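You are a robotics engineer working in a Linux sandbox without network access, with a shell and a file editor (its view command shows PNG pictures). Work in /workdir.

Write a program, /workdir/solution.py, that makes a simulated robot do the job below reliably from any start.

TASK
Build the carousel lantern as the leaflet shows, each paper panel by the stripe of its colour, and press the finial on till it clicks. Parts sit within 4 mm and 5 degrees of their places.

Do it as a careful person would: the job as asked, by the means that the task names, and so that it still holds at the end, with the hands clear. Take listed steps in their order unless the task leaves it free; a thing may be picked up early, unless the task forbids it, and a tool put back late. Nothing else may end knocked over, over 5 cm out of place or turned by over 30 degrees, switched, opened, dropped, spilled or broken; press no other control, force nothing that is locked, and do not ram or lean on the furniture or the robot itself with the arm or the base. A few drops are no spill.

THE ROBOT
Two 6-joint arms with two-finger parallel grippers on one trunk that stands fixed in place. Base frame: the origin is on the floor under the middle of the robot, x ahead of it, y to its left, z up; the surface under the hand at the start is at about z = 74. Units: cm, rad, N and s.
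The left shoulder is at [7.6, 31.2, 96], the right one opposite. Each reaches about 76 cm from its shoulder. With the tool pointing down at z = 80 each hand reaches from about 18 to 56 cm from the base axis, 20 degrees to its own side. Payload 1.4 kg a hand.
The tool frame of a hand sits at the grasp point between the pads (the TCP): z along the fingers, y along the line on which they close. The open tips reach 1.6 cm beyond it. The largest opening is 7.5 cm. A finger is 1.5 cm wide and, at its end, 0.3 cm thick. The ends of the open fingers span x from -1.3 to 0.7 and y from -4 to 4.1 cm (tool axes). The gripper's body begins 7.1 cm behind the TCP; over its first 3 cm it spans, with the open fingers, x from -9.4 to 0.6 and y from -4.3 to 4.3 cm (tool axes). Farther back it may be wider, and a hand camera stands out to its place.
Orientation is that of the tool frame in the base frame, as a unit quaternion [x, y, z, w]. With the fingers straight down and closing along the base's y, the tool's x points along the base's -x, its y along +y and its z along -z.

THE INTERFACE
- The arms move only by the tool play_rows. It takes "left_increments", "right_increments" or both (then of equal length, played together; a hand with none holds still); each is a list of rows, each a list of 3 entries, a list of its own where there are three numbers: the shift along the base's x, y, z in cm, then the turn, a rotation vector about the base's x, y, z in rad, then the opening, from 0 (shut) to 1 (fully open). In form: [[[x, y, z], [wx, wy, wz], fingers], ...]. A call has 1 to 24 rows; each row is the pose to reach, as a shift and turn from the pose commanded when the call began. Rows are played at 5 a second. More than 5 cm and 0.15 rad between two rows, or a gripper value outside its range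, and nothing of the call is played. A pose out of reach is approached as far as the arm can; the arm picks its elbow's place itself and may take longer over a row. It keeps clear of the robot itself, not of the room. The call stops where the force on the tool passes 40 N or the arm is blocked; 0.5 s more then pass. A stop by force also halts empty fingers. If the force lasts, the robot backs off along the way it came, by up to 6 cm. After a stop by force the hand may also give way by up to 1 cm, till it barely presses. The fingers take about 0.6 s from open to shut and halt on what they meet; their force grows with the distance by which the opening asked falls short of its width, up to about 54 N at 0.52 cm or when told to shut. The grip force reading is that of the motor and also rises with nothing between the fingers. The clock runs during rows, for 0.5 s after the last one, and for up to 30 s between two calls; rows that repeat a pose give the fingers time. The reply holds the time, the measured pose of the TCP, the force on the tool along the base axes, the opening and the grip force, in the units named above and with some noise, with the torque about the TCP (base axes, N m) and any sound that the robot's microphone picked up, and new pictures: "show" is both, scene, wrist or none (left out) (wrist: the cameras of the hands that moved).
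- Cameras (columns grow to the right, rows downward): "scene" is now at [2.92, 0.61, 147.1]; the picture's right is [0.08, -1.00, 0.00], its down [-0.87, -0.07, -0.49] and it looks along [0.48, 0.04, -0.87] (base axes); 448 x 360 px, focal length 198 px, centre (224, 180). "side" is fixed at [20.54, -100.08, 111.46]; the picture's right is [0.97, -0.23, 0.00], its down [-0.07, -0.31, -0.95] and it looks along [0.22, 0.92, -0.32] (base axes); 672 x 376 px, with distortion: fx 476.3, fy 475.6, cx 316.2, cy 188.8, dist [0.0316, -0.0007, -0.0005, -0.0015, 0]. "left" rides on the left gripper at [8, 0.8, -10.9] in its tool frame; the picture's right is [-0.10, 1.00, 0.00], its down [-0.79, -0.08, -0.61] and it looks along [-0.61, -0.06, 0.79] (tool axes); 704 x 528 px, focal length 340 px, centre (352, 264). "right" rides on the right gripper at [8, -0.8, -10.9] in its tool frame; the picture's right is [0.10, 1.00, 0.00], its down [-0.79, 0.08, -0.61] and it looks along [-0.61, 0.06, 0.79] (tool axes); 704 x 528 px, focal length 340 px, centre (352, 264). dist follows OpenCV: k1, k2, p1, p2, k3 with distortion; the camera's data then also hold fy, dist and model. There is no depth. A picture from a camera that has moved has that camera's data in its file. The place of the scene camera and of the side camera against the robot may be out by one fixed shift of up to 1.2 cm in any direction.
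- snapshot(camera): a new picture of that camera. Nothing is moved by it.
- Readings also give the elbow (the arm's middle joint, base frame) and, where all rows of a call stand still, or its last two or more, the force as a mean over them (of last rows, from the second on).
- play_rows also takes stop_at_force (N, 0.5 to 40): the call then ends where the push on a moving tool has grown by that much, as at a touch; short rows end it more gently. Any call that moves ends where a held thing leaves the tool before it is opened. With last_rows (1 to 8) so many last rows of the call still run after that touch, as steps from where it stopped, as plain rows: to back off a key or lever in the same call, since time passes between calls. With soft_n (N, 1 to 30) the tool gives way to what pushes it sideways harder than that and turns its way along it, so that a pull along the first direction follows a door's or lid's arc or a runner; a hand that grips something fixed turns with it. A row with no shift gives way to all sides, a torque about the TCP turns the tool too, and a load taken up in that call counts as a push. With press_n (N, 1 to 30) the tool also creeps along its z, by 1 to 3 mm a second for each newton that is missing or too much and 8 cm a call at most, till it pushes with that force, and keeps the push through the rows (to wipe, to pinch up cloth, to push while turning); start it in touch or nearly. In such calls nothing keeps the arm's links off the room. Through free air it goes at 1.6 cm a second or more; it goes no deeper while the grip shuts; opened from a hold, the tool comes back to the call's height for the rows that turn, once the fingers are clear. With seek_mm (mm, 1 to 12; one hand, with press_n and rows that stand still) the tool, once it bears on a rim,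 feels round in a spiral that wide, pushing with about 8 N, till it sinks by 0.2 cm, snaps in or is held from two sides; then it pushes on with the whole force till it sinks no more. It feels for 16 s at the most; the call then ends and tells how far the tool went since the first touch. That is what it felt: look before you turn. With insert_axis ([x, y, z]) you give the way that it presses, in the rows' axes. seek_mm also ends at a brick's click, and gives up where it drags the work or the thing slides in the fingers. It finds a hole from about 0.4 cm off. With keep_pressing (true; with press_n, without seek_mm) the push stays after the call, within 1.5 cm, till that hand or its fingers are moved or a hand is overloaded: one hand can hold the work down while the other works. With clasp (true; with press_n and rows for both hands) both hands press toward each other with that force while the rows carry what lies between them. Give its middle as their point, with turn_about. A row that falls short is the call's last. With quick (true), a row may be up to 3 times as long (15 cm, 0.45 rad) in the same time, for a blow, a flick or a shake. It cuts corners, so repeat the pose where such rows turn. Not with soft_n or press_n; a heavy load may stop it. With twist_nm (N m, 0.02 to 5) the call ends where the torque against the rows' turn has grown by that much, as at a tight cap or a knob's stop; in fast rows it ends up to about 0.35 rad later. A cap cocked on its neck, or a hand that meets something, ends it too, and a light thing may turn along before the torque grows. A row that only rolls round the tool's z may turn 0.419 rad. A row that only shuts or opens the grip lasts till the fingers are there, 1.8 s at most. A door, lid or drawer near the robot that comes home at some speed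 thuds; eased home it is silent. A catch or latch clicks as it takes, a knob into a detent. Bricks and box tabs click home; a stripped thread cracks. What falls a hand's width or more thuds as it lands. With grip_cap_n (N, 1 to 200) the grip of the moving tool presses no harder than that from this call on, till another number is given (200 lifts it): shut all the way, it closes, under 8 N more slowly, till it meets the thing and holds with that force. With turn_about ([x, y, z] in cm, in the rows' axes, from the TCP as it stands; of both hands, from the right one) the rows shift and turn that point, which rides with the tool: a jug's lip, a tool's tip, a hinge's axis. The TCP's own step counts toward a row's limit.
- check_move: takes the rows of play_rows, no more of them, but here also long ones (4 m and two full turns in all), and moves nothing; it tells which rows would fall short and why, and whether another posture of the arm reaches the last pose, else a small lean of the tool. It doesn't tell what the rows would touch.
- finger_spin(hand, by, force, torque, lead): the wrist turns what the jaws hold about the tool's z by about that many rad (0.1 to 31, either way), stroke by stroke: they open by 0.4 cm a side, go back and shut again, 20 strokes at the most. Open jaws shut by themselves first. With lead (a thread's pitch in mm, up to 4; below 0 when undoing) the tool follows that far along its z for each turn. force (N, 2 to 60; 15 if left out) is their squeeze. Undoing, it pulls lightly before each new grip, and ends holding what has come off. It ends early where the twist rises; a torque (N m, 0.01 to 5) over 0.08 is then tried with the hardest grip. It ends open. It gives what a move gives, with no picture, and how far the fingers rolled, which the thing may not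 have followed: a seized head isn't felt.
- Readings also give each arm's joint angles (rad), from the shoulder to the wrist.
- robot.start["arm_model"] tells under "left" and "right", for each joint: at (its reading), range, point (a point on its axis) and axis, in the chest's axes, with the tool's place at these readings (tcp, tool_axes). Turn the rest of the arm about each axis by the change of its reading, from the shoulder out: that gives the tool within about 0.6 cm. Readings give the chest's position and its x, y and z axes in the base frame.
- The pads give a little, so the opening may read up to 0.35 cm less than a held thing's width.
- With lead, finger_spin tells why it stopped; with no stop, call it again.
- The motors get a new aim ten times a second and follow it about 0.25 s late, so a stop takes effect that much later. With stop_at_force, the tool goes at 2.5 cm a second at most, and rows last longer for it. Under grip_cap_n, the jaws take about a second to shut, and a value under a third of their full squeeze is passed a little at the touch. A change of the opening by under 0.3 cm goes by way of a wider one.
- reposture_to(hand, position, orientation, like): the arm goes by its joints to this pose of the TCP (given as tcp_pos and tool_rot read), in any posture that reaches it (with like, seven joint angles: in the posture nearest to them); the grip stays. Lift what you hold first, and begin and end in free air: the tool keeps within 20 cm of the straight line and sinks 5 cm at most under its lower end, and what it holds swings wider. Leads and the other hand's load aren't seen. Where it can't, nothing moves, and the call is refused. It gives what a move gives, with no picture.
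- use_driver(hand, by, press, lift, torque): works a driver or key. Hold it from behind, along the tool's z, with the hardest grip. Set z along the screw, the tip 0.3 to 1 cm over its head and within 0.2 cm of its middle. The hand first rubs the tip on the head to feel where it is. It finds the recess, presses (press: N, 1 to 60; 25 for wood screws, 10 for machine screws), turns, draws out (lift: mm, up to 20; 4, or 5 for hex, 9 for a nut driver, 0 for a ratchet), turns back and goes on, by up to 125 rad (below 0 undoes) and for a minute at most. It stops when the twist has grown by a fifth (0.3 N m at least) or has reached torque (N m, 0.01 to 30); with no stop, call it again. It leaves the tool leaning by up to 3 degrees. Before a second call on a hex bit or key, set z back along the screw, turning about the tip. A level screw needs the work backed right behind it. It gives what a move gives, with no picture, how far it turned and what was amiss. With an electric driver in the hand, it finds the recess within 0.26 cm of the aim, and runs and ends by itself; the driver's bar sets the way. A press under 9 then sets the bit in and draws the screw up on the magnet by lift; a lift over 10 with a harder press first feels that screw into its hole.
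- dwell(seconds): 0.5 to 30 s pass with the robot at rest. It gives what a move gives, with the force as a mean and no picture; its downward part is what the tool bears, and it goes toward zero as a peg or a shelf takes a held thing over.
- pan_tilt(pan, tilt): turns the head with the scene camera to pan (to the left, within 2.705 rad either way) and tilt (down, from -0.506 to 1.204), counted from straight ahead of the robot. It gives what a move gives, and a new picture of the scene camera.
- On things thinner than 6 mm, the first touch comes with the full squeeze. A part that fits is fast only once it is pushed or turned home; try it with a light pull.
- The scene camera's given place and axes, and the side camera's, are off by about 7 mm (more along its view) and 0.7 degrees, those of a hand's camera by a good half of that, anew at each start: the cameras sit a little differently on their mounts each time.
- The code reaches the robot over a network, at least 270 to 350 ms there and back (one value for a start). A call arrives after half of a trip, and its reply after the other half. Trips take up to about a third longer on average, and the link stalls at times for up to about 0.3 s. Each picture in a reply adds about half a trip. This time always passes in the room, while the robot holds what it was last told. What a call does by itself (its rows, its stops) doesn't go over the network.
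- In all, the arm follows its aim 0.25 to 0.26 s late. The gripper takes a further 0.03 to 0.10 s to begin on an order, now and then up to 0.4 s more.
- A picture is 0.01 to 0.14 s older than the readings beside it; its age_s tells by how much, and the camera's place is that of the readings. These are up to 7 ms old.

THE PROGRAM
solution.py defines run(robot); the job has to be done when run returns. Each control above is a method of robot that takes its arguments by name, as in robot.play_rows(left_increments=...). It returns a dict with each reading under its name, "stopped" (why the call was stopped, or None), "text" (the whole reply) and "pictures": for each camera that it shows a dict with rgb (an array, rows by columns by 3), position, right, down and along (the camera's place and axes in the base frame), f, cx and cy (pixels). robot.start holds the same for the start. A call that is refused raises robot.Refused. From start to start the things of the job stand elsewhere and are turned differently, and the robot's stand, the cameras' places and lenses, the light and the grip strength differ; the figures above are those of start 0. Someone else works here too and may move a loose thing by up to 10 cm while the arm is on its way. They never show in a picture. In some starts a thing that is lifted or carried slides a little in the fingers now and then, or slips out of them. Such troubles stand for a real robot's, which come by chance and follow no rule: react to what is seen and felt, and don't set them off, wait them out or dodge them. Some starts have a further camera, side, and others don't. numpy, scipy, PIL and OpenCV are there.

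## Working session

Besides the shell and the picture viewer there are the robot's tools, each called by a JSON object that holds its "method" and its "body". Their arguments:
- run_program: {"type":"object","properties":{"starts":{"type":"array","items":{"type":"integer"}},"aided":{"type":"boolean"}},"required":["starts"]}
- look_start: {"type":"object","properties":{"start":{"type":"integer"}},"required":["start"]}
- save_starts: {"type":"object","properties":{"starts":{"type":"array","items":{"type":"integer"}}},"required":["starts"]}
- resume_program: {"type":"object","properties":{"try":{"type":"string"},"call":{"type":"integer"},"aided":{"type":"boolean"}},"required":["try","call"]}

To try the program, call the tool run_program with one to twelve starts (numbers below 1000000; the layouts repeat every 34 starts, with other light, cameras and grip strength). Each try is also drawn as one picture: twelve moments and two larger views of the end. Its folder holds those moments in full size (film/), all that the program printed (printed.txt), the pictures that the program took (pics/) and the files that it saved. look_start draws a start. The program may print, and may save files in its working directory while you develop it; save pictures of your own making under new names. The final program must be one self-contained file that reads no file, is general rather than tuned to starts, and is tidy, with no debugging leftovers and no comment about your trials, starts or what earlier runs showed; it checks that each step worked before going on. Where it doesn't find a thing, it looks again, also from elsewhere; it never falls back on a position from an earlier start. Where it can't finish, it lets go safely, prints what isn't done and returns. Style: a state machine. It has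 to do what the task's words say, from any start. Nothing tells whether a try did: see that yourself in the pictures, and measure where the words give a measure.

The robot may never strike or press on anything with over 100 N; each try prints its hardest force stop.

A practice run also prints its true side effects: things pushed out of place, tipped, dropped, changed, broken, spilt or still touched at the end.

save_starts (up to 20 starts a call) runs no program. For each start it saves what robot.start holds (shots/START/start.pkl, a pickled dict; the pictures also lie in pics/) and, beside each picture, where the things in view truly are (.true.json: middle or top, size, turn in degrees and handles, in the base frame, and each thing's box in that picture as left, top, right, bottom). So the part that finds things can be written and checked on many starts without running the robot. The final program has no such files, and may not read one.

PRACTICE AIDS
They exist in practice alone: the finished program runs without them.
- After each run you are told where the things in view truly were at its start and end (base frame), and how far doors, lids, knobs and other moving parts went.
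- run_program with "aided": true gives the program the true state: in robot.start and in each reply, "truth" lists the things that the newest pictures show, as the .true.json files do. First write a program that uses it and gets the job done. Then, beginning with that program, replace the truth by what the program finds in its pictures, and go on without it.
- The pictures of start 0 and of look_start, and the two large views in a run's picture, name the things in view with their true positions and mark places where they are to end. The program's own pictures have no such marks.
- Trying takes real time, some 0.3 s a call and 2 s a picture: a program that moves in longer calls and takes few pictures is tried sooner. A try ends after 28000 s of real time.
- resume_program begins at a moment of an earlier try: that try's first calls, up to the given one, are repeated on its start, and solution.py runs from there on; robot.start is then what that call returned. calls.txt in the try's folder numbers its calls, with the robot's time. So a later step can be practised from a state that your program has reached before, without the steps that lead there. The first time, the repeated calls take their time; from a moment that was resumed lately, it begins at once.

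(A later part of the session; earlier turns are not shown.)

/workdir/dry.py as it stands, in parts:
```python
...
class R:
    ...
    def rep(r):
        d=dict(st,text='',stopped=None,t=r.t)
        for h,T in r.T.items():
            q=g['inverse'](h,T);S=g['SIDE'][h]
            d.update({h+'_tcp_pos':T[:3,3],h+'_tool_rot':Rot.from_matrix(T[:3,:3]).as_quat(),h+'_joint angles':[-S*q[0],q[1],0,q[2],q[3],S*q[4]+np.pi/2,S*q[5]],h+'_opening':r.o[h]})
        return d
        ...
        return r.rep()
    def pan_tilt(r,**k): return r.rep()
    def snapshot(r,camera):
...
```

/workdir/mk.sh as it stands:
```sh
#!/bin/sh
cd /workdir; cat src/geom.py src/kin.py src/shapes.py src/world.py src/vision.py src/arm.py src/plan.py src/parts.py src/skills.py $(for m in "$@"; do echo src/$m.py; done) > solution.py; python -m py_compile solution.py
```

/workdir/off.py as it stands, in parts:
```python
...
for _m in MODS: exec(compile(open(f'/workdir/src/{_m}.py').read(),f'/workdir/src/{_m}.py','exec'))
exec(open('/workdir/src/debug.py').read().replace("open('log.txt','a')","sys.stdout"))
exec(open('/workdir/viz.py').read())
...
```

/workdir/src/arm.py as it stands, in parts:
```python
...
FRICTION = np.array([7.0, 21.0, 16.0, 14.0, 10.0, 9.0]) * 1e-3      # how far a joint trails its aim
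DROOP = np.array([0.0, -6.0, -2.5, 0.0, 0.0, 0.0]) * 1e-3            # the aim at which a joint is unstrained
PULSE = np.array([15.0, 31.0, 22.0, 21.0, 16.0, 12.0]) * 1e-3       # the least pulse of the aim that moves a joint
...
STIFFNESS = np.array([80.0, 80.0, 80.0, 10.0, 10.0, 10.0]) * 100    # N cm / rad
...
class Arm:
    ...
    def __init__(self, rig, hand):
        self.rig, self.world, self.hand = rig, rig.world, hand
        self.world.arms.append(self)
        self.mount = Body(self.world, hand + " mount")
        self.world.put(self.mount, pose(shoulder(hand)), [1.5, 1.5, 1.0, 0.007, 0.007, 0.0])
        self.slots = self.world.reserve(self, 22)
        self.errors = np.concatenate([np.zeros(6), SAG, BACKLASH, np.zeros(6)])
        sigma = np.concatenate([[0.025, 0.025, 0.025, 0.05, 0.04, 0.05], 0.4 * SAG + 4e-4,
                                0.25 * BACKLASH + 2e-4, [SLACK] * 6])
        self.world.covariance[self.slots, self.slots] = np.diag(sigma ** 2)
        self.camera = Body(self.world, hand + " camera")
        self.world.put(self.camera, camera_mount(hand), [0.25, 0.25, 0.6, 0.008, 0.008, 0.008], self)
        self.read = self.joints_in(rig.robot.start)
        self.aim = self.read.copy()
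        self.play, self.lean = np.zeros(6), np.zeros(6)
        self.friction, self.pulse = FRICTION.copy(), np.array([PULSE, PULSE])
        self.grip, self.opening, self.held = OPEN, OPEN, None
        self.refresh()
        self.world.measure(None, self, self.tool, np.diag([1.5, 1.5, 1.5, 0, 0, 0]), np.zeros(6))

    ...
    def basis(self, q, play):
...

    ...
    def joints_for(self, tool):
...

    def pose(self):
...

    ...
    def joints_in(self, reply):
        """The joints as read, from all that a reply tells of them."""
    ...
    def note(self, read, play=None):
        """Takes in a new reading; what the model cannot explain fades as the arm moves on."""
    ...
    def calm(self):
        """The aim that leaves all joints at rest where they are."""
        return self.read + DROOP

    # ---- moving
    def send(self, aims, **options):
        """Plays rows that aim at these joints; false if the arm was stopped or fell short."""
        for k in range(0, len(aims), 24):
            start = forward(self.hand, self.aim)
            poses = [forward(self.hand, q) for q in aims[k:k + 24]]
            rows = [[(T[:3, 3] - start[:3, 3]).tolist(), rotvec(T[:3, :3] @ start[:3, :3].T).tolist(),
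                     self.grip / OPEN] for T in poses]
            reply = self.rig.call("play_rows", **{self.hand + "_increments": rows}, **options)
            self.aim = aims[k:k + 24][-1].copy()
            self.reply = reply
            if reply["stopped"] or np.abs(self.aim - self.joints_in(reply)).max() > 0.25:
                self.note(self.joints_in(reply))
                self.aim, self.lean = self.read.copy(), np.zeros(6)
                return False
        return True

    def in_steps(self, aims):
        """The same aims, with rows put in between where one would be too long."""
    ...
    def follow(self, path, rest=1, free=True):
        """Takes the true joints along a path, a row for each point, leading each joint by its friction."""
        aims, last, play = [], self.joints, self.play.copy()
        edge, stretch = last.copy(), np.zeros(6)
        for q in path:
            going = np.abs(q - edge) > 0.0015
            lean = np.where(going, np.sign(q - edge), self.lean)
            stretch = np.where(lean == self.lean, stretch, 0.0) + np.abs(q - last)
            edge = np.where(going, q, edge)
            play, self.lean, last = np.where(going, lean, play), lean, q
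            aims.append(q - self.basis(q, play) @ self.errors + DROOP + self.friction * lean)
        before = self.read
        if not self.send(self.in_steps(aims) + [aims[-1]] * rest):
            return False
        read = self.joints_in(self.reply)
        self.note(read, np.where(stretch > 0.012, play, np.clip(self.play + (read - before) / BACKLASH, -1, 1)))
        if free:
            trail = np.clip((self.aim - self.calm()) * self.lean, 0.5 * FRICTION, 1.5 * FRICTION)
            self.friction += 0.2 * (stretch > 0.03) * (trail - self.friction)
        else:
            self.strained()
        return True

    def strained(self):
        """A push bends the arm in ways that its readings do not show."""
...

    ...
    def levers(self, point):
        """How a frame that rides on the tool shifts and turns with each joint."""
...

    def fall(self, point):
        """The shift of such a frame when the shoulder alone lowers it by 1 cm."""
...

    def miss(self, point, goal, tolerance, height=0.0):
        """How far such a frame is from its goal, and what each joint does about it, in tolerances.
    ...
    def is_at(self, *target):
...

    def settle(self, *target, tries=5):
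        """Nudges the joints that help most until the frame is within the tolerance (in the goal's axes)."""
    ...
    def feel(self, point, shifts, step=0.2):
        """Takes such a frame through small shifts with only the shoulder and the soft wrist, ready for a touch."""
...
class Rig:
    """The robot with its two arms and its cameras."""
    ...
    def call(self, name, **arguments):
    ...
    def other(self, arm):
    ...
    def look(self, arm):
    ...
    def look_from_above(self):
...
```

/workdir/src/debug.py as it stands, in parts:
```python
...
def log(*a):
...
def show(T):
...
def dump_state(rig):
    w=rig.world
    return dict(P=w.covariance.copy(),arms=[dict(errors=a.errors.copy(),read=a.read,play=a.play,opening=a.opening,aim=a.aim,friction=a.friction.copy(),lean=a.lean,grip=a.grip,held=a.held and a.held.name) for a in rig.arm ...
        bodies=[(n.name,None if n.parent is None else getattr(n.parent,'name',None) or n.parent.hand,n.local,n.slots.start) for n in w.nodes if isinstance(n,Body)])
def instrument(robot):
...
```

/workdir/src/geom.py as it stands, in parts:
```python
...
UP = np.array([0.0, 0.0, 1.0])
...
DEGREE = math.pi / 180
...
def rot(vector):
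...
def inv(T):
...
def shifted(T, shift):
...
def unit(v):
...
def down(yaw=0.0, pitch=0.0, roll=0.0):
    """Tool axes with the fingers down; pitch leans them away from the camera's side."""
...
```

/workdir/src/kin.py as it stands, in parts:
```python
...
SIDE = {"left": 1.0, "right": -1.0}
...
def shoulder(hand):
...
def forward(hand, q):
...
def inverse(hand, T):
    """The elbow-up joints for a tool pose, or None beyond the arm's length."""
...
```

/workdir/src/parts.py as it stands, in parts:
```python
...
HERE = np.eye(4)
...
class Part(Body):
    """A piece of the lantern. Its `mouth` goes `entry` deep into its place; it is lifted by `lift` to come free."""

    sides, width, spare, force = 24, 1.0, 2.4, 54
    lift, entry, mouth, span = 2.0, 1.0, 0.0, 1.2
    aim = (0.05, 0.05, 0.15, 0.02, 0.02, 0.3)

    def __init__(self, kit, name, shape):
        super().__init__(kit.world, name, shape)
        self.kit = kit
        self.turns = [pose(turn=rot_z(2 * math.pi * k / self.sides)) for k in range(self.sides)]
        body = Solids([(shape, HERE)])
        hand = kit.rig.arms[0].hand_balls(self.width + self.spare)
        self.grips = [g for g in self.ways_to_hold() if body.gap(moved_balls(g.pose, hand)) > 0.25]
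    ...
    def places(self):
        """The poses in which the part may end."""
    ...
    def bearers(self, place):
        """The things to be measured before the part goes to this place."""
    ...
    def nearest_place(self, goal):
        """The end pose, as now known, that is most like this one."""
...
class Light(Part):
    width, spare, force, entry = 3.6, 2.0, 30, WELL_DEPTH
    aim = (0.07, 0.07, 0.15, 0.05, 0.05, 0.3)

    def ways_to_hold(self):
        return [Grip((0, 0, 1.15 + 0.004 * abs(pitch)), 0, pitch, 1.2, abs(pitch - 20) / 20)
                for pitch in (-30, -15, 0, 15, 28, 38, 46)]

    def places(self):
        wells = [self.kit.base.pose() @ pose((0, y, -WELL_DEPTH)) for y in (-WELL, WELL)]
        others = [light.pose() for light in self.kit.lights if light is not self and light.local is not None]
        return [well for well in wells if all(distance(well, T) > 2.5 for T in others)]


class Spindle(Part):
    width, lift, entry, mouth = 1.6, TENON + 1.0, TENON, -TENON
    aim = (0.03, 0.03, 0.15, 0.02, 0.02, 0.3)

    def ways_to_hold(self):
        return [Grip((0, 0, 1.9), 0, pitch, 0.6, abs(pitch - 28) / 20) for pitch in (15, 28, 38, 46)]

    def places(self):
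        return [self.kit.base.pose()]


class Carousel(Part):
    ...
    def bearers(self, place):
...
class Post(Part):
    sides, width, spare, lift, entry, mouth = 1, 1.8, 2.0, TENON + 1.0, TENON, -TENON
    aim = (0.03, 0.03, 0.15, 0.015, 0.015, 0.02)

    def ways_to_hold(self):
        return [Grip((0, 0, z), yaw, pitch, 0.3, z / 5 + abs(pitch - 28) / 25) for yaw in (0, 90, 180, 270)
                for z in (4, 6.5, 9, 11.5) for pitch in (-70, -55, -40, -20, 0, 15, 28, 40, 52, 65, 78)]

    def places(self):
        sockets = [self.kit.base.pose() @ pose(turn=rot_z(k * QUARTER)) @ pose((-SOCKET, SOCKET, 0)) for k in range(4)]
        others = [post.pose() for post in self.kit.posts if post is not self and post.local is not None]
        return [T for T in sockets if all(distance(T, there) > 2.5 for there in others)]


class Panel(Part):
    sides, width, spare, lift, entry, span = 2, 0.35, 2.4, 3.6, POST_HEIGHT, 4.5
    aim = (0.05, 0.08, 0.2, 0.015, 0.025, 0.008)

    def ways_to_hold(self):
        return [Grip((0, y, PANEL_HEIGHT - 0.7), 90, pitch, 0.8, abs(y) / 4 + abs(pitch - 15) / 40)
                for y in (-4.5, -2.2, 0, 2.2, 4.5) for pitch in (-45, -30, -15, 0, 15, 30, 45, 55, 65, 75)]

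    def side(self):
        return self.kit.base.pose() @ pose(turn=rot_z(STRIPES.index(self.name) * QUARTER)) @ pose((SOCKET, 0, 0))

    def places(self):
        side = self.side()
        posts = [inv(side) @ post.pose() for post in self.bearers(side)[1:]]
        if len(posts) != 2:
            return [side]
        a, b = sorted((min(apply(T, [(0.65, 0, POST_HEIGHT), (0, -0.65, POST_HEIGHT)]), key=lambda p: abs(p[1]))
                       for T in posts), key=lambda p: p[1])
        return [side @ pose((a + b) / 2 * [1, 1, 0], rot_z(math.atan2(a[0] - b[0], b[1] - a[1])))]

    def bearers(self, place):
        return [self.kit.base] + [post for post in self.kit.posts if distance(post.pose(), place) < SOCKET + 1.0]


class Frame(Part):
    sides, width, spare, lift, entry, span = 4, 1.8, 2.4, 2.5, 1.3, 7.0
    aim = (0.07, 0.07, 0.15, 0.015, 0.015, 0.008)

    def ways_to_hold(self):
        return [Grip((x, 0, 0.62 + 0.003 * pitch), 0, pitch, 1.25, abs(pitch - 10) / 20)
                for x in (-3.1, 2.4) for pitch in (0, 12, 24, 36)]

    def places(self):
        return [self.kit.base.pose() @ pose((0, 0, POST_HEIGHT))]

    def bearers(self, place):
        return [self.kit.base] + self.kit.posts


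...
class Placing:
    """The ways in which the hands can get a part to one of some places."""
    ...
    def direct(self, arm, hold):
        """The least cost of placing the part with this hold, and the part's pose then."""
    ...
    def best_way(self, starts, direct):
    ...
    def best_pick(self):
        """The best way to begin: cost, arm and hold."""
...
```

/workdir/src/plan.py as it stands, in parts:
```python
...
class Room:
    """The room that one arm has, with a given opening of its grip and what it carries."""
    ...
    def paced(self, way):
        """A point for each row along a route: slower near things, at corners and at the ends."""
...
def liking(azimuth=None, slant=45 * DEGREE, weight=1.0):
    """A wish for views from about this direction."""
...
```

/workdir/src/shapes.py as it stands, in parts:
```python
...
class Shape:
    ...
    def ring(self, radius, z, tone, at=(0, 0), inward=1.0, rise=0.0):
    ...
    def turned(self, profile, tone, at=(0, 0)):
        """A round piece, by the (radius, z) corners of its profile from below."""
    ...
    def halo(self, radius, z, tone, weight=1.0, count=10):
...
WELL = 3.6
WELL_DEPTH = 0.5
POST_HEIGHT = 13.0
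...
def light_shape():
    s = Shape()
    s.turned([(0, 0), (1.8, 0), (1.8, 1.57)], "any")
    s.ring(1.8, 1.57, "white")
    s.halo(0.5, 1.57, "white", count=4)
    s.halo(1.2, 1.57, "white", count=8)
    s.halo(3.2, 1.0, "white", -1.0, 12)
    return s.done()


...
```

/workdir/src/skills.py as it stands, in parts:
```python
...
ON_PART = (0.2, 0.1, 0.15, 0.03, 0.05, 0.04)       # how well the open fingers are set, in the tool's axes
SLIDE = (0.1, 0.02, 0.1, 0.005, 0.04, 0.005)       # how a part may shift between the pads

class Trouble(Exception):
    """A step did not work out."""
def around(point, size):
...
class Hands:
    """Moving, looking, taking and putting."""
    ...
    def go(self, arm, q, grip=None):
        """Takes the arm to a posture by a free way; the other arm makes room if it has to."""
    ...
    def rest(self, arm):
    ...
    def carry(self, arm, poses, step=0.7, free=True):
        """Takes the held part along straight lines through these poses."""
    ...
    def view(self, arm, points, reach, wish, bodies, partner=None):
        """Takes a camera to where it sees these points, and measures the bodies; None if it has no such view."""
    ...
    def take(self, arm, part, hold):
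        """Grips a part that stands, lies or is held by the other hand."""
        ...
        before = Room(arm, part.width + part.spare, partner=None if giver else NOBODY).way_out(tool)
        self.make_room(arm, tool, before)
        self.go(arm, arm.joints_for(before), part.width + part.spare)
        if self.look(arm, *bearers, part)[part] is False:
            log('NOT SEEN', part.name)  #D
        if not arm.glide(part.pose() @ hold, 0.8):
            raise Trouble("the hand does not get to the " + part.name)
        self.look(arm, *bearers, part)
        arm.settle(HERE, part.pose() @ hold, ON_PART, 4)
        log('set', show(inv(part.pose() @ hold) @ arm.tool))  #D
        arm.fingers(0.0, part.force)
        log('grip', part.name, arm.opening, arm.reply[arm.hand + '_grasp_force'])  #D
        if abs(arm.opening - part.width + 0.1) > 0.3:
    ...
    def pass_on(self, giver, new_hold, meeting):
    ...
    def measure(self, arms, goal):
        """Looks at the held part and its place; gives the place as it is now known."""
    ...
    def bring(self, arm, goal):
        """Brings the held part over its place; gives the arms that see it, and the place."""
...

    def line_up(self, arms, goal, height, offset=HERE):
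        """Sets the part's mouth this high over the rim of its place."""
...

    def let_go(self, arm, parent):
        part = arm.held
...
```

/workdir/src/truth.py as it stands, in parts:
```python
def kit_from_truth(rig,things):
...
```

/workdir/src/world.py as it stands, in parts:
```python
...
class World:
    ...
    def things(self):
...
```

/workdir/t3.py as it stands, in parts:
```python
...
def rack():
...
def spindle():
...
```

```bash
cd /workdir; python - <<'EOF'
s=open('src/arm.py').read()
s=s.replace("[0.0, -6.0, -2.5,","[0.0, -3.0, -2.5,")
s=s.replace("        self.friction, self.pulse = FRICTION.copy(), np.array([PULSE, PULSE])\n","        self.trail, self.pulse = np.array([DROOP + FRICTION, DROOP - FRICTION]), np.array([PULSE, PULSE])\n")
s=s.replace("        return self.read + DROOP\n","        return self.read + self.trail.mean(0)\n")
s=s.replace('''aims.append(q - self.basis(q, play) @ self.errors + DROOP + self.friction * lean)''','''aims.append(q - self.basis(q, play) @ self.errors + ((1 + np.outer([1, -1], lean)) * self.trail).mean(0))''')
s=s.replace('''            trail = np.clip((self.aim - self.calm()) * self.lean, 0.5 * FRICTION, 1.5 * FRICTION)
            self.friction += 0.2 * (stretch > 0.03) * (trail - self.friction)
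''','''            which = (self.lean < 0).astype(int), np.arange(6)
            news = np.clip(self.aim - self.read - self.trail[which], -0.5 * FRICTION, 0.5 * FRICTION)
            self.trail[which] += 0.2 * (stretch > 0.03) * news
''')
s=s.replace('''if reply["stopped"] or np.abs(self.aim - self.joints_in(reply)).max() > 0.25:''','''if reply["stopped"] or "out of reach" in reply["text"]:''')
open('src/arm.py','w').write(s)
s=open('src/debug.py').read()
s=s.replace("friction=a.friction.copy(),","trail=a.trail.copy(),")
open('src/debug.py','w').write(s)
s=open('src/shapes.py').read()
s=s.replace('''    s.turned([(0, 0), (1.8, 0), (1.8, 1.57)], "any")
    s.ring(1.8, 1.57, "white")
    s.halo(0.5, 1.57, "white", count=4)
    s.halo(1.2, 1.57, "white", count=8)''','''    s.turned([(0, 0.08), (1.78, 0.08), (1.78, 1.77)], "any")
    s.ring(1.8, 1.77, "white")
    s.halo(0.5, 1.77, "white", count=4)
    s.halo(1.2, 1.77, "white", count=8)''').replace("WELL_DEPTH = 0.5","WELL_DEPTH = 0.6")
open('src/shapes.py','w').write(s)
s=open('src/parts.py').read()
s=s.replace("1.15 + 0.004","1.25 + 0.004")
s=s.replace("aim = (0.05, 0.05, 0.15, 0.02, 0.02, 0.3)","aim = (0.08, 0.08, 0.2, 0.025, 0.025, 0.3)")
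s=s.replace("    aim = (0.07, 0.07, 0.15, 0.05, 0.05, 0.3)\n","")
s=s.replace("    aim = (0.03, 0.03, 0.15, 0.02, 0.02, 0.3)\n","")
s=s.replace("aim = (0.03, 0.03, 0.15, 0.015, 0.015, 0.02)","aim = (0.08, 0.08, 0.2, 0.025, 0.025, 0.02)")
s=s.replace("aim = (0.05, 0.08, 0.2, 0.015, 0.025, 0.008)","aim = (0.06, 0.08, 0.2, 0.02, 0.025, 0.006)")
s=s.replace("aim = (0.07, 0.07, 0.15, 0.015, 0.015, 0.008)","aim = (0.08, 0.08, 0.2, 0.015, 0.015, 0.008)")
open('src/parts.py','w').write(s)
s=open('src/skills.py').read()
a=s.index("    def line_up");b=s.index("    def let_go")
s=s[:a]+'''    def line_up(self, arms, goal, lead=HERE):
        """Sets the part's mouth on the arc that leads down to the rim of its place."""
        arm, part = arms[0], arms[0].held
        mouth = pose(part.mouth * UP)
        above = pose(part.entry * UP) @ lead
        self.carry(arm, [shifted(goal @ above, -CLEAR * arm.fall(part.local @ mouth))], 0.5)
        for attempt in range(4):
            goal = self.measure(arms, goal)
            target = part.local @ mouth, goal @ above @ mouth, part.aim, CLEAR
            log('  lined', 10 * (arm.miss(*target)[0] * part.aim)[:3], np.degrees((arm.miss(*target)[0] * part.aim)[3:]))  #D
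            if arm.is_at(*target):
                break
            arm.settle(*target)
        return goal

'''+s[b:]
s=s.replace("arm.settle(HERE, part.pose() @ hold, ON_PART, 4)","arm.settle(HERE, part.pose() @ hold, ON_PART, tries=4)")
s=s.replace("SLIDE = (","CLEAR = 0.6                                        # the height over a rim at which a part is lined up\nSLIDE = (")
open('src/skills.py','w').write(s)
EOF
cat > src/ex9.py <<'EOF'
def setup(robot):
    spy=instrument(robot);rig=Rig(spy);w=rig.world
    for a in rig.arms:
        a.follow(Room(a).paced([a.joints,inverse(a.hand,pose([13,53*SIDE[a.hand],101],down(1.2*SIDE[a.hand],.2)))]))
    spy.pan_tilt(pan=0.0,tilt=1.05);rig.look_from_above();T=spy.truth;T=T['things'] if isinstance(T,dict) else T
    kit=kit_from_truth(rig,T);H=Hands(rig,kit);base=kit.base;P=base.pose()[:3,3]
    for a in rig.arms:
        s=SIDE[a.hand]
        for d,az,el in ((34,-45*s,40),(27,-85*s,45),(27,-10*s,35)): H.view(a,around(P,8),d,liking(az*DEGREE,el*DEGREE),[base])
        H.rest(a)
    L=rig.arms[0];H.view(L,around(kit.rack.pose()[:3,3]+3*UP,9),32,liking(-.3,.7),[base,kit.rack]+kit.posts+[kit.spindle,kit.rack])
    return rig,kit,H
def fetch(H,p,places):
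    b=Placing(p,places).best_pick()
    log('==== FETCH',p.name,b[0],len(b)>1 and b[1].hand,'cpu',_time.process_time())
    if b[0]==math.inf: return None
    arm=b[1];H.take(arm,p,b[2])
    for k in range(3):
        P=Placing(p,places);hold=inv(p.local);c,goal=P.direct(arm,hold);way=P.best_way([(0.0,arm,hold)],(c,))
        if len(way)==1: break
        log('== PASS',way[0],c);H.pass_on(arm,way[3],way[4]);arm=H.rig.other(arm)
    return arm,goal
def depth(H,arms,goal,tag):
    p=arms[0].held;m=pose(p.mouth*UP);e0=inv(goal@pose(p.entry*UP)@m)@p.pose()@m
    goal=H.measure(arms,goal);e=inv(goal@pose(p.entry*UP)@m)@p.pose()@m
    log('>>',tag,p.name,show(e),'byread',10*e0[:3,3],'F',np.array(arms[0].reply[arms[0].hand+'_contact_force']),'lag',1e3*(arms[0].aim-arms[0].calm()));return goal,-e[2,3]
V=dict(a=(0,0,'o',.3,'wig'),b=(.1,.2,'i',.3,'sweep'),c=(.1,.2,'o',.3,'sweep'),d=(.06,.2,'o',.3,'zig'),e=(.1,.2,'i',.3,'all'),f=(.1,.2,'o',.65,'sweep'),
  g=(.1,.2,'s',.3,'sweep'),h=(.06,.2,'i',.3,'zig'),u=(0,0,'o',.5,'none'),x=(0,0,'o',.3,'across'))
def attempt(H,arms,goal,kind):
    arm=arms[0];p=arm.held;up=lambda h:pose((p.entry+h)*UP);tilt,e,way,push,style=V[kind];m=pose(p.mouth*UP)
    out=goal[:3,:3].T@(goal[:3,3]-shoulder(arm.hand));out=unit(out*[1,1,0])
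    u={'o':out,'i':-out,'s':np.cross(UP,out)}[way];r=.4
    if isinstance(p,Post): u=unit(np.sign(u));r=.85;e*=1.3
    else: e*=.8
    c=pose(r*u+p.mouth*UP);tip=lambda a,e:pose(-e*u)@c@pose(turn=rot(a*np.cross(UP,u)))@inv(c)
    goal=H.line_up(arms,goal,tip(tilt,e));pt=p.local@m;R=goal[:3,:3];U=R@u;W=np.cross(UP,U)
    h=(p.pose()@m)[2,3]-(goal@up(0)@tip(tilt,e)@m)[2,3];D=arm.fall(pt)*(h+tilt*r+push)
    if style=='all': H.carry(arm,[goal@up(-.4)@tip(tilt,e),goal@up(-.45)@tip(tilt,-.2),goal@up(-.7)@tip(tilt*.6,-.1)],.15,False)
    if style=='none': arm.feel(pt,[D])
    if style=='sweep': S=D+U*(e+.3);arm.feel(pt,[D,D,S,S,S-.3*UP-.2*U])
    if style=='zig': S=D+U*(e+.3);arm.feel(pt,[D,D,D+.15*U+.2*W,D+.3*U-.2*W,S+.2*W,S-.1*UP-.2*W,S-.3*UP-.2*U],.45)
    if style=='wig': arm.feel(pt,[D,D]+[D+(.1+.02*k)*(math.cos(2.4*k)*U+math.sin(2.4*k)*W)-.03*k*UP for k in range(10)]+[D-.3*UP],.6)
    if style=='across': X=R[:,0];arm.feel(pt,[D,D,D+.25*X-.1*UP,D-.25*X-.2*UP,D+.25*X-.3*UP,D-.3*UP],.25)
    return depth(H,arms,goal,kind)
def seat(H,arms,goal):
    arm=arms[0];p=arm.held;last=0
    while p.pose()[2,3]-goal[2,3]>4:
        H.carry(arm,[shifted(goal,(p.pose()[2,3]-goal[2,3]-3.2)*UP)],.5,False);goal,d=depth(H,arms,goal,'down')
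        if last>d-1: raise Trouble('stuck')
        last=d
    H.carry(arm,[shifted(goal,-.2*UP)],.3,False);goal,d=depth(H,arms,goal,'seat')
    return goal
def release(H,arms,goal):
    arm=arms[0];p=arm.held;H.let_go(arm,H.kit.base)
    for a in arms: H.look(a,*p.bearers(goal),p)
    log('>> DONE',p.name,show(inv(p.nearest_place(goal))@p.pose()))
def put(H,p,places,kinds,tests=0,keep=False):
    f=fetch(H,p,places)
    if f is None: return False
    arms,goal=H.bring(*f)
    for k,kind in enumerate(kinds):
        goal,d=attempt(H,arms,goal,kind)
        if d>.27 and k>=tests: break
        H.carry(arms[0],[shifted(p.pose(),(d+1.2)*UP)],.4,False)
    else: raise Trouble('no insertion')
    goal=seat(H,arms,goal)
    if keep: return arms,goal
    release(H,arms,goal);return True
def run(robot):
    import traceback
    try:
        rig,kit,H=setup(robot);x,y=kit.base.pose()[:2,3];rx,ry=kit.rack.pose()[:2,3]
        key=min(MODES,key=lambda k:np.linalg.norm(np.array(k)-[x,y,rx,ry]));mode=MODES[key];log('MODE',mode)
        if mode==1:
            p=kit.posts[0];put(H,p,[min(p.places(),key=lambda T:T[0,3]-T[1,3])],'cbdfahe'*3+'cbf'*2,21)
        if mode==2:
            put(H,kit.spindle,kit.spindle.places(),'cbgdha'*2+'cbf'*2,12)
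            p=kit.carousel;f=fetch(H,p,p.places());arm=f[0];o=rig.other(arm)
            H.rest(o);H.go(arm,arm.joints_for(pose([36,-4*SIDE[o.hand],100],down(1.2*SIDE[o.hand],1.35))))
            for az,sl in ((-1.7*SIDE[o.hand],1.3),(-1.1*SIDE[o.hand],1.2)): H.view(o,around(p.pose()[:3,3],1),14,liking(az,sl),[p])
            H.rest(o);arms,goal=H.bring(*f)
            goal,d=attempt(H,arms,goal,'u');goal=seat(H,arms,goal);release(H,arms,goal)
        if mode==3:
            for p in kit.posts[:2]: put(H,p,[min(p.places(),key=lambda T:T[0,3]-.1*T[1,3])],'cbfdh'*2)
            p=min(kit.panels,key=lambda p:p.side()[0,3]);put(H,p,p.places(),'xuxuxxxxxx',5)
        if mode==4:
            p=kit.finial;arm=rig.arms[1]
            H.view(arm,around(kit.frame.pose()[:3,3],7),26,liking(),[kit.finial,kit.frame])
            arms,goal=put(H,p,p.places(),'uaua',0,True);arm=arms[0];pt=p.local
            for F in (4,8,12,17,23,30,38):
                push=arm.levers(pt)[2]*-F/STIFFNESS;c=arm.calm()
                ok=arm.send(arm.in_steps([c+push+FRICTION*np.sign(push)*[0,1,1,0,0,0]]*3));arm.note(arm.joints_in(arm.reply));arm.strained()
                goal,d=depth(H,arms,goal,'press%d'%F);log('heard',rig.heard,ok)
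                if rig.heard or not ok: break
            arm.send(arm.in_steps([arm.calm()]*2));release(H,arms,goal)
        a=rig.arms[0];H.rest(a);T=forward(a.hand,a.aim);log('before re',a.aim*1e3-a.read*1e3)
        r=rig.call('reposture_to',hand=a.hand,position=(T[:3,3]+[0,0,1]).tolist(),orientation=Rotation.from_matrix(T[:3,:3]).as_quat().tolist());a.aim=inverse(a.hand,shifted(T,UP));log('after re',(a.aim-a.read)*1e3)
        for s in (1,-1,1,-1): a.follow([a.joints+s*.02*k for k in range(1,5)]);log('trail',(a.aim-a.read)*1e3,a.trail[int(s<0)]*1e3)
    except Exception: log(traceback.format_exc())
    log('END cpu',_time.process_time())
EOF
python - <<'EOF'
import sys;sys.path.insert(0,'/workdir');import tt
for s in range(34):
    T=tt.things(s);g=lambda n:[t for t in T if t['name']==n]
    b=g('lantern base')[0];sp=g('bamboo spindle')[0]['centre']
    print(s,b['centre'][:2],b['yaw'],'rack',round(sp[0]-8.7,1),round(sp[1]+11.5,1),'L',[t['centre'] for t in g('tea light')],'fr',[(t['centre'],t['tilt']) for t in g('top frame')],'fin',[(t['centre'],t['tilt']) for t in g('lotus finial')],'car',[(t['centre'],t['tilt']) for t in g('carp carousel')])
EOF
```

```text
0 [43.1, -11.4] -94.0 rack 41.5 19.5 L [[55.3, 20.2, 75.3], [24.0, 23.3, 74.9]] fr [([48.9, -48.0, 76.6], 0)] fin [([27.7, -20.6, 76.0], 0)] car [([41.1, -29.6, 77.6], 0)]
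1 [45.4, -6.4] -109.0 rack 46.5 24.5 L [[44.2, 15.1, 75.7], [28.8, -9.7, 74.9]] fr [([47.4, -49.3, 76.6], 0)] fin [([41.3, -31.3, 76.8], 0)] car [([51.4, -28.0, 79.9], 0)]
2 [42.4, -2.6] 87.0 rack 42.3 30.4 L [[31.8, 16.0, 75.7], [25.4, 42.4, 74.9]] fr [([42.8, -44.0, 76.6], 0)] fin [([30.6, -19.7, 76.8], 0)] car [([43.3, -23.5, 79.9], 0)]
3 [32.0, -1.7] -97.0 rack 41.5 29.5 L [[26.0, 21.2, 74.9], [53.7, 8.2, 74.9]] fr [([48.7, -40.1, 76.6], 0)] fin [([28.9, -28.1, 76.8], 0)] car [([46.1, -24.0, 79.9], 0)]
4 [45.6, -0.5] 84.0 rack 46.5 29.5 L [[42.7, 17.9, 75.7], [30.5, 23.8, 74.9]] fr [([45.2, -49.4, 76.3], 5)] fin [([34.0, -27.5, 76.8], 0)] car [([49.4, -23.7, 79.9], 0)]
5 [49.3, -2.7] -97.0 rack 46.5 29.5 L [[30.5, 48.1, 74.9], [30.8, 19.8, 74.9]] fr [([55.4, -47.1, 76.5], 5)] fin [([31.0, -22.3, 76.0], 0)] car [([53.3, -24.3, 79.9], 0)]
6 [41.7, -4.2] 90.0 rack 46.5 24.5 L [[31.8, 21.7, 74.9], [71.8, 18.1, 74.9]] fr [([46.8, -49.6, 76.6], 5)] fin [([34.8, -26.2, 76.8], 0)] car [([53.5, -22.6, 77.2], 7)]
7 [46.2, -18.0] -93.0 rack 46.5 14.5 L [[28.9, 16.7, 74.9], [35.8, 36.1, 74.9]] fr [([48.6, -59.0, 76.6], 0)] fin [([30.0, -37.0, 76.0], 0)] car [([42.6, -37.6, 77.6], 0)]
8 [52.5, -10.5] -88.0 rack 51.5 19.5 L [[44.4, 42.9, 74.9], [33.9, -2.9, 74.9]] fr [([52.9, -54.7, 76.6], 5)] fin [([37.9, -18.2, 76.0], 0)] car [([49.6, -34.4, 77.6], 0)]
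9 [36.1, -7.5] 164.0 rack 41.5 24.5 L [[25.4, 34.3, 74.9], [29.2, 27.8, 75.7]] fr [([34.4, -50.0, 76.6], 5)] fin [([31.4, -23.3, 76.8], 0)] car [([46.2, -28.8, 79.9], 0)]
10 [48.5, -10.3] -88.0 rack 46.5 19.5 L [[30.3, -14.7, 74.9], [37.5, 41.3, 74.9]] fr [([44.4, -53.6, 76.6], 0)] fin [([32.6, -22.5, 76.0], 0)] car [([47.7, -32.6, 79.9], 0)]
11 [43.1, -10.2] -99.0 rack 41.5 19.5 L [[28.2, 15.5, 75.4], [56.6, 20.4, 74.9]] fr [([36.2, -53.3, 76.6], 5)] fin [([31.1, -34.3, 76.8], 0)] car [([51.8, -34.0, 77.6], 5)]
12 [39.7, -2.3] 93.0 rack 46.5 29.5 L [[30.1, 20.3, 74.9], [30.8, 31.4, 74.9]] fr [([51.9, -42.3, 76.6], 0)] fin [([37.1, -27.4, 76.8], 0)] car [([51.7, -22.8, 79.9], 0)]
13 [45.2, -3.0] -103.0 rack 51.5 29.5 L [[46.7, 19.0, 75.7], [65.5, 3.8, 74.9]] fr [([50.9, -47.9, 76.4], 5)] fin [([46.8, -27.3, 76.8], 0)] car [([55.5, -24.0, 79.9], 0)]
14 [49.7, -2.4] 97.0 rack 46.3 29.7 L [[60.6, 36.5, 75.6], [34.2, 5.6, 74.9]] fr [([51.6, -46.6, 76.4], 5)] fin [([35.1, -20.3, 76.8], 0)] car [([49.2, -22.5, 79.9], 0)]
15 [49.5, -6.0] -89.0 rack 46.5 24.5 L [[32.1, -9.6, 74.9], [30.9, 12.6, 74.9]] fr [([46.0, -47.9, 76.6], 0)] fin [([38.7, -19.9, 76.0], 0)] car [([56.2, -27.4, 77.8], 6)]
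16 [34.3, 2.8] 88.0 rack 41.5 34.5 L [[26.0, 17.6, 74.9], [24.6, 30.5, 74.9]] fr [([36.7, -36.0, 76.6], 0)] fin [([32.9, -20.8, 76.8], 0)] car [([50.9, -9.0, 77.2], 6)]
17 [40.0, -11.7] -166.0 rack 46.5 19.5 L [[56.4, -14.7, 74.9], [30.2, 13.2, 74.9]] fr [([38.4, -49.4, 76.6], 0)] fin [([35.5, -31.2, 76.8], 0)] car [([50.0, -31.8, 79.9], 0)]
18 [48.9, -7.9] -99.0 rack 46.5 24.5 L [[30.3, 8.1, 74.9], [32.7, -14.9, 74.9]] fr [([45.0, -49.6, 76.6], 0)] fin [([28.3, -25.6, 75.4], 90)] car [([43.5, -28.3, 77.6], 0)]
19 [41.4, -13.8] 177.0 rack 48.6 21.5 L [[33.1, 16.8, 75.4], [64.1, 15.3, 74.9]] fr [([48.6, -58.1, 76.4], 5)] fin [([35.0, -35.2, 76.8], 0)] car [([50.5, -34.6, 79.9], 0)]
20 [44.0, -14.1] -94.0 rack 41.5 19.5 L [[24.8, -18.5, 74.9], [25.2, 25.9, 74.9]] fr [([39.0, -53.8, 76.6], 0)] fin [([25.0, -30.1, 76.0], 0)] car [([46.0, -33.0, 79.9], 0)]
21 [32.8, -1.7] -70.0 rack 36.5 29.5 L [[20.5, 30.6, 74.9], [60.2, 41.6, 74.9]] fr [([37.0, -49.0, 76.2], 5)] fin [([21.3, -20.1, 76.0], 0)] car [([42.8, -22.7, 79.9], 0)]
22 [48.9, -5.4] -85.0 rack 46.5 24.5 L [[30.2, 18.7, 74.9], [73.6, 37.7, 74.9]] fr [([50.6, -50.2, 76.3], 5)] fin [([43.7, -21.9, 76.8], 0)] car [([53.1, -23.7, 77.8], 2)]
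23 [42.2, -0.2] -81.0 rack 41.5 29.5 L [[24.2, -12.3, 74.9], [25.8, 20.9, 74.9]] fr [([41.3, -46.4, 76.5], 5)] fin [([29.6, -13.1, 75.4], 90)] car [([43.8, -23.4, 79.9], 0)]
24 [53.1, -16.9] -106.0 rack 51.5 14.5 L [[69.7, 19.7, 74.9], [46.1, 37.2, 74.9]] fr [([45.9, -62.3, 76.5], 5)] fin [([37.8, -39.0, 76.8], 0)] car [([47.0, -41.5, 77.6], 0)]
25 [43.7, -7.7] -84.0 rack 41.5 24.5 L [[22.4, 26.0, 74.9], [24.4, 11.8, 74.9]] fr [([37.1, -50.0, 76.5], 5)] fin [([34.0, -23.6, 76.8], 0)] car [([44.1, -27.6, 79.9], 0)]
26 [47.9, -4.3] -92.0 rack 51.5 29.5 L [[35.6, 13.2, 74.9], [71.0, 27.8, 74.9]] fr [([52.6, -46.7, 76.5], 5)] fin [([43.4, -30.3, 76.8], 0)] car [([54.1, -23.3, 79.9], 0)]
27 [32.9, -10.4] -178.0 rack 41.5 19.5 L [[31.6, 40.4, 74.9], [59.6, 16.1, 74.9]] fr [([48.6, -55.3, 76.6], 5)] fin [([26.0, -25.3, 76.0], 0)] car [([41.2, -32.1, 77.8], 3)]
28 [45.3, -12.2] 92.0 rack 45.2 19.4 L [[33.2, 27.4, 75.6], [30.1, -19.8, 74.9]] fr [([38.8, -52.2, 76.6], 0)] fin [([31.9, -30.9, 76.8], 0)] car [([47.3, -32.2, 79.9], 0)]
29 [47.1, -15.8] -96.0 rack 46.5 14.5 L [[62.0, 14.7, 74.9], [39.2, 2.0, 75.7]] fr [([50.3, -57.5, 76.6], 0)] fin [([30.6, -22.6, 76.0], 0)] car [([51.2, -38.4, 79.9], 0)]
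30 [54.8, -3.0] -100.0 rack 51.5 29.5 L [[35.6, -2.8, 74.9], [36.1, 18.2, 74.9]] fr [([43.7, -39.5, 76.6], 0)] fin [([44.5, -19.1, 76.8], 0)] car [([53.2, -24.4, 79.9], 0)]
31 [49.4, -6.7] 88.0 rack 46.5 24.5 L [[33.4, -1.8, 74.9], [30.1, 30.4, 74.9]] fr [([52.7, -51.2, 76.5], 5)] fin [([31.2, -18.1, 76.0], 0)] car [([51.6, -27.9, 79.9], 0)]
32 [42.4, -10.1] -88.0 rack 41.5 19.5 L [[36.8, 8.7, 75.7], [25.4, 27.7, 74.9]] fr [([39.1, -51.1, 76.6], 0)] fin [([25.5, -21.3, 76.0], 0)] car [([42.8, -31.3, 77.6], 0)]
33 [43.8, -5.6] -81.0 rack 46.5 24.5 L [[66.1, 23.7, 74.9], [27.5, 15.5, 74.9]] fr [([42.5, -45.2, 76.6], 0)] fin [([30.4, -31.2, 76.0], 0)] car [([46.4, -25.8, 77.8], 2)]
```

```bash
cd /workdir; cat >> src/ex9.py <<'EOF'
MODES={(39.7,-2.3,46.5,29.5):1,(34.3,2.8,41.5,34.5):1,(43.7,-7.7,41.5,24.5):1,(42.4,-10.1,41.5,19.5):1,
(44.0,-14.1,41.5,19.5):2,(42.2,-.2,41.5,29.5):2,(36.1,-7.5,41.5,24.5):2,(43.1,-11.4,41.5,19.5):3,(42.4,-2.6,42.3,30.4):3,(43.1,-10.2,41.5,19.5):3,
(46.2,-18,46.5,14.5):4,(43.8,-5.6,46.5,24.5):4}
EOF
./mk.sh truth debug ex9; sed -i 's/^    def pan_tilt(r,\*\*k): return r.rep()/    def pan_tilt(r,**k): return r.rep()\n    def reposture_to(r,**k): return r.rep()/' dry.py; sed -i "s/d.update({h+'_tcp_pos'/d.update({h+'_contact_force':[0,0,0],h+'_tcp_pos'/" dry.py
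for s in 20 0; do (timeout 280 python dry.py $s; grep -vE "PIC|nudge|lined|>> [a-z] " /tmp/dry/log.txt | cut -c1-150| tail -32); done
```

```text
  51 MODE 2
  51 ==== FETCH spindle 0.55 left cpu 7.84
  53 go left 4 gap 1.65 from 1.48
  67 set mm[-3.7 -1.1 -1.6] deg[0.5 0.5 -0.0]
  68 grip spindle 1.60 0.00
  71 held mm[-3.7 -1.1 -1.6] deg[0.5 0.5 -0.0]
  71 go left 2 gap 1.80 from 1.80
  76 go right 2 gap 1.78 from 3.26
 375 >> seat spindle mm[1.2 2.3 -17.0] deg[0.3 -0.6 -0.1] byread [  1.2   2.3 -17. ] F [0 0 0] lag [-0.4  4.4 -0.4  1.4  0.1 -0.9]
 379 >> DONE spindle mm[1.0 2.2 3.0] deg[0.3 -0.6 -0.1]
 379 ==== FETCH carousel 0.00 right cpu 15.70
 381 go right 3 gap 2.88 from 1.39
 395 set mm[-3.0 -0.2 -2.5] deg[0.9 -0.3 0.0]
 397 grip carousel 1.40 0.00
 400 held mm[-3.0 -0.2 -2.5] deg[0.9 -0.3 0.0]
 400 rest left 2
 406 go right 2 gap 4.54 from 4.02
 410 go left 2 gap 2.04 from 3.33
 415 go left 2 gap 2.39 from 1.96
 418 rest left 2
 422 go right 2 gap 2.75 from 4.50
 429 go left 3 gap 3.11 from 3.35
 475 >> seat carousel mm[2.0 0.3 -11.6] deg[0.6 -0.8 0.0] byread [  2.    0.3 -11.6] F [0 0 0] lag [-0.5  5.   4.7 -1.2  1.4  1.8]
 480 >> DONE carousel mm[1.8 0.2 3.4] deg[0.6 -0.8 0.0]
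 480 rest left 3
 485 before re [ 0.9  0.3 -0.2  0.3 -1.1 -0.5]
 485 after re [  0.9  18.8 -54.5  36.1  -1.1  -0.5]
 487 trail [  0.8  11.7 -48.6  37.1  -0.9  -0.5] [ 1.7  3.1 -1.   2.5  0.3  2.2]
 489 trail [  0.9  16.4 -51.6  35.5  -1.1  -0.5] [-0.6 -0.7 -3.5  0.2 -3.  -1.6]
 491 trail [  0.8   9.3 -46.2  37.1  -0.9  -0.5] [ 1.5  4.3 -2.6  3.9  0.   1.7]
 493 trail [  0.9  14.1 -49.1  35.4  -1.1  -0.5] [-0.3  1.4 -5.1  1.6 -2.6 -1.4]
 493 END cpu 19.26
 131 >> DONE post 1 mm[2.8 -3.0 6.0] deg[-0.6 -1.1 -0.3]
 131 ==== FETCH post 2 1.81 right cpu 9.15
 131 rest left 2
 137 go right 5 gap 1.42 from 4.45
 153 set mm[-1.5 1.0 -0.5] deg[0.4 -0.5 -0.4]
 155 grip post 2 1.80 0.00
 157 held mm[-1.5 1.0 -0.5] deg[0.4 -0.5 -0.4]
 157 go right 4 gap 1.80 from 2.35
 168 go left 3 gap 1.03 from 3.27
 187 >> seat post 2 mm[0.3 -2.8 -17.4] deg[-1.0 -0.5 -0.1] byread [  0.3  -2.8 -17.4] F [0 0 0] lag [ 0.6  6.2  2.9 -2.   0.1  1.9]
 192 >> DONE post 2 mm[0.1 -2.5 2.6] deg[-1.0 -0.5 -0.1]
 192 ==== FETCH red 1.81 right cpu 12.68
 192 rest left 3
 199 go right 4 gap 1.63 from 1.69
 210 set mm[0.1 0.5 1.2] deg[0.2 0.2 0.4]
 212 grip red 0.35 0.00
 215 held mm[0.1 0.5 1.2] deg[0.2 0.2 0.4]
 215 go right 4 gap 0.31 from 2.10
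 223 go left 3 gap 2.42 from 3.28
 331 >> down red mm[0.7 -0.2 -35.0] deg[-0.1 -0.6 -0.1] byread [  0.7  -0.2 -35. ] F [0 0 0] lag [ 0.5  4.4  2.6 -2.3 -0.3  2.2]
 335 >> down red mm[-0.4 0.2 -67.6] deg[0.2 0.2 0.0] byread [ -0.4   0.2 -67.6] F [0 0 0] lag [ 0.5  4.3  2.6 -2.2 -0.3  2.2]
 338 >> down red mm[-0.4 -0.6 -101.5] deg[-0.3 0.1 0.0] byread [  -0.4   -0.6 -101.5] F [0 0 0] lag [ 0.5  4.2  2.7 -2.2 -0.3  2.2]
 342 >> seat red mm[-0.7 0.1 -132.6] deg[0.2 0.2 0.0] byread [  -0.7    0.1 -132.6] F [0 0 0] lag [ 0.5  4.   2.7 -2.1 -0.3  2.2]
 348 >> DONE red mm[-0.7 0.1 -2.6] deg[0.2 0.2 0.0]
 348 rest left 2
 354 before re [ 0.5  0.3  0.   0.2 -0.7 -1.2]
 354 after re [  0.5  19.  -54.3  35.8  -0.7  -1.2]
 355 trail [  0.5  12.  -48.5  36.8  -0.6  -1.1] [1.7 4.8 0.5 4.3 4.  2. ]
 357 trail [  0.6  17.2 -51.8  35.   -0.7  -1.2] [ -1.6  -9.3 -12.1  -4.4  -2.4  -2.5]
 359 trail [  0.5  10.1 -46.4  36.7  -0.6  -1.1] [ 1.5  5.8 -1.1  5.7  3.1  1.4]
 361 trail [  0.6  15.4 -49.7  34.6  -0.7  -1.1] [ -1.2  -7.2 -13.7  -3.   -2.1  -2.2]
 361 END cpu 17.56
```

```bash
cd /workdir; (nohup sh -c 'for i in $(seq 1 40); do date; ps -eo pcpu,rss,cmd --sort=-pcpu | head -5 | cut -c1-120; sleep 30; done' > /tmp/mon.txt 2>&1 &) ; sleep 1
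```

```text
(no output)
```

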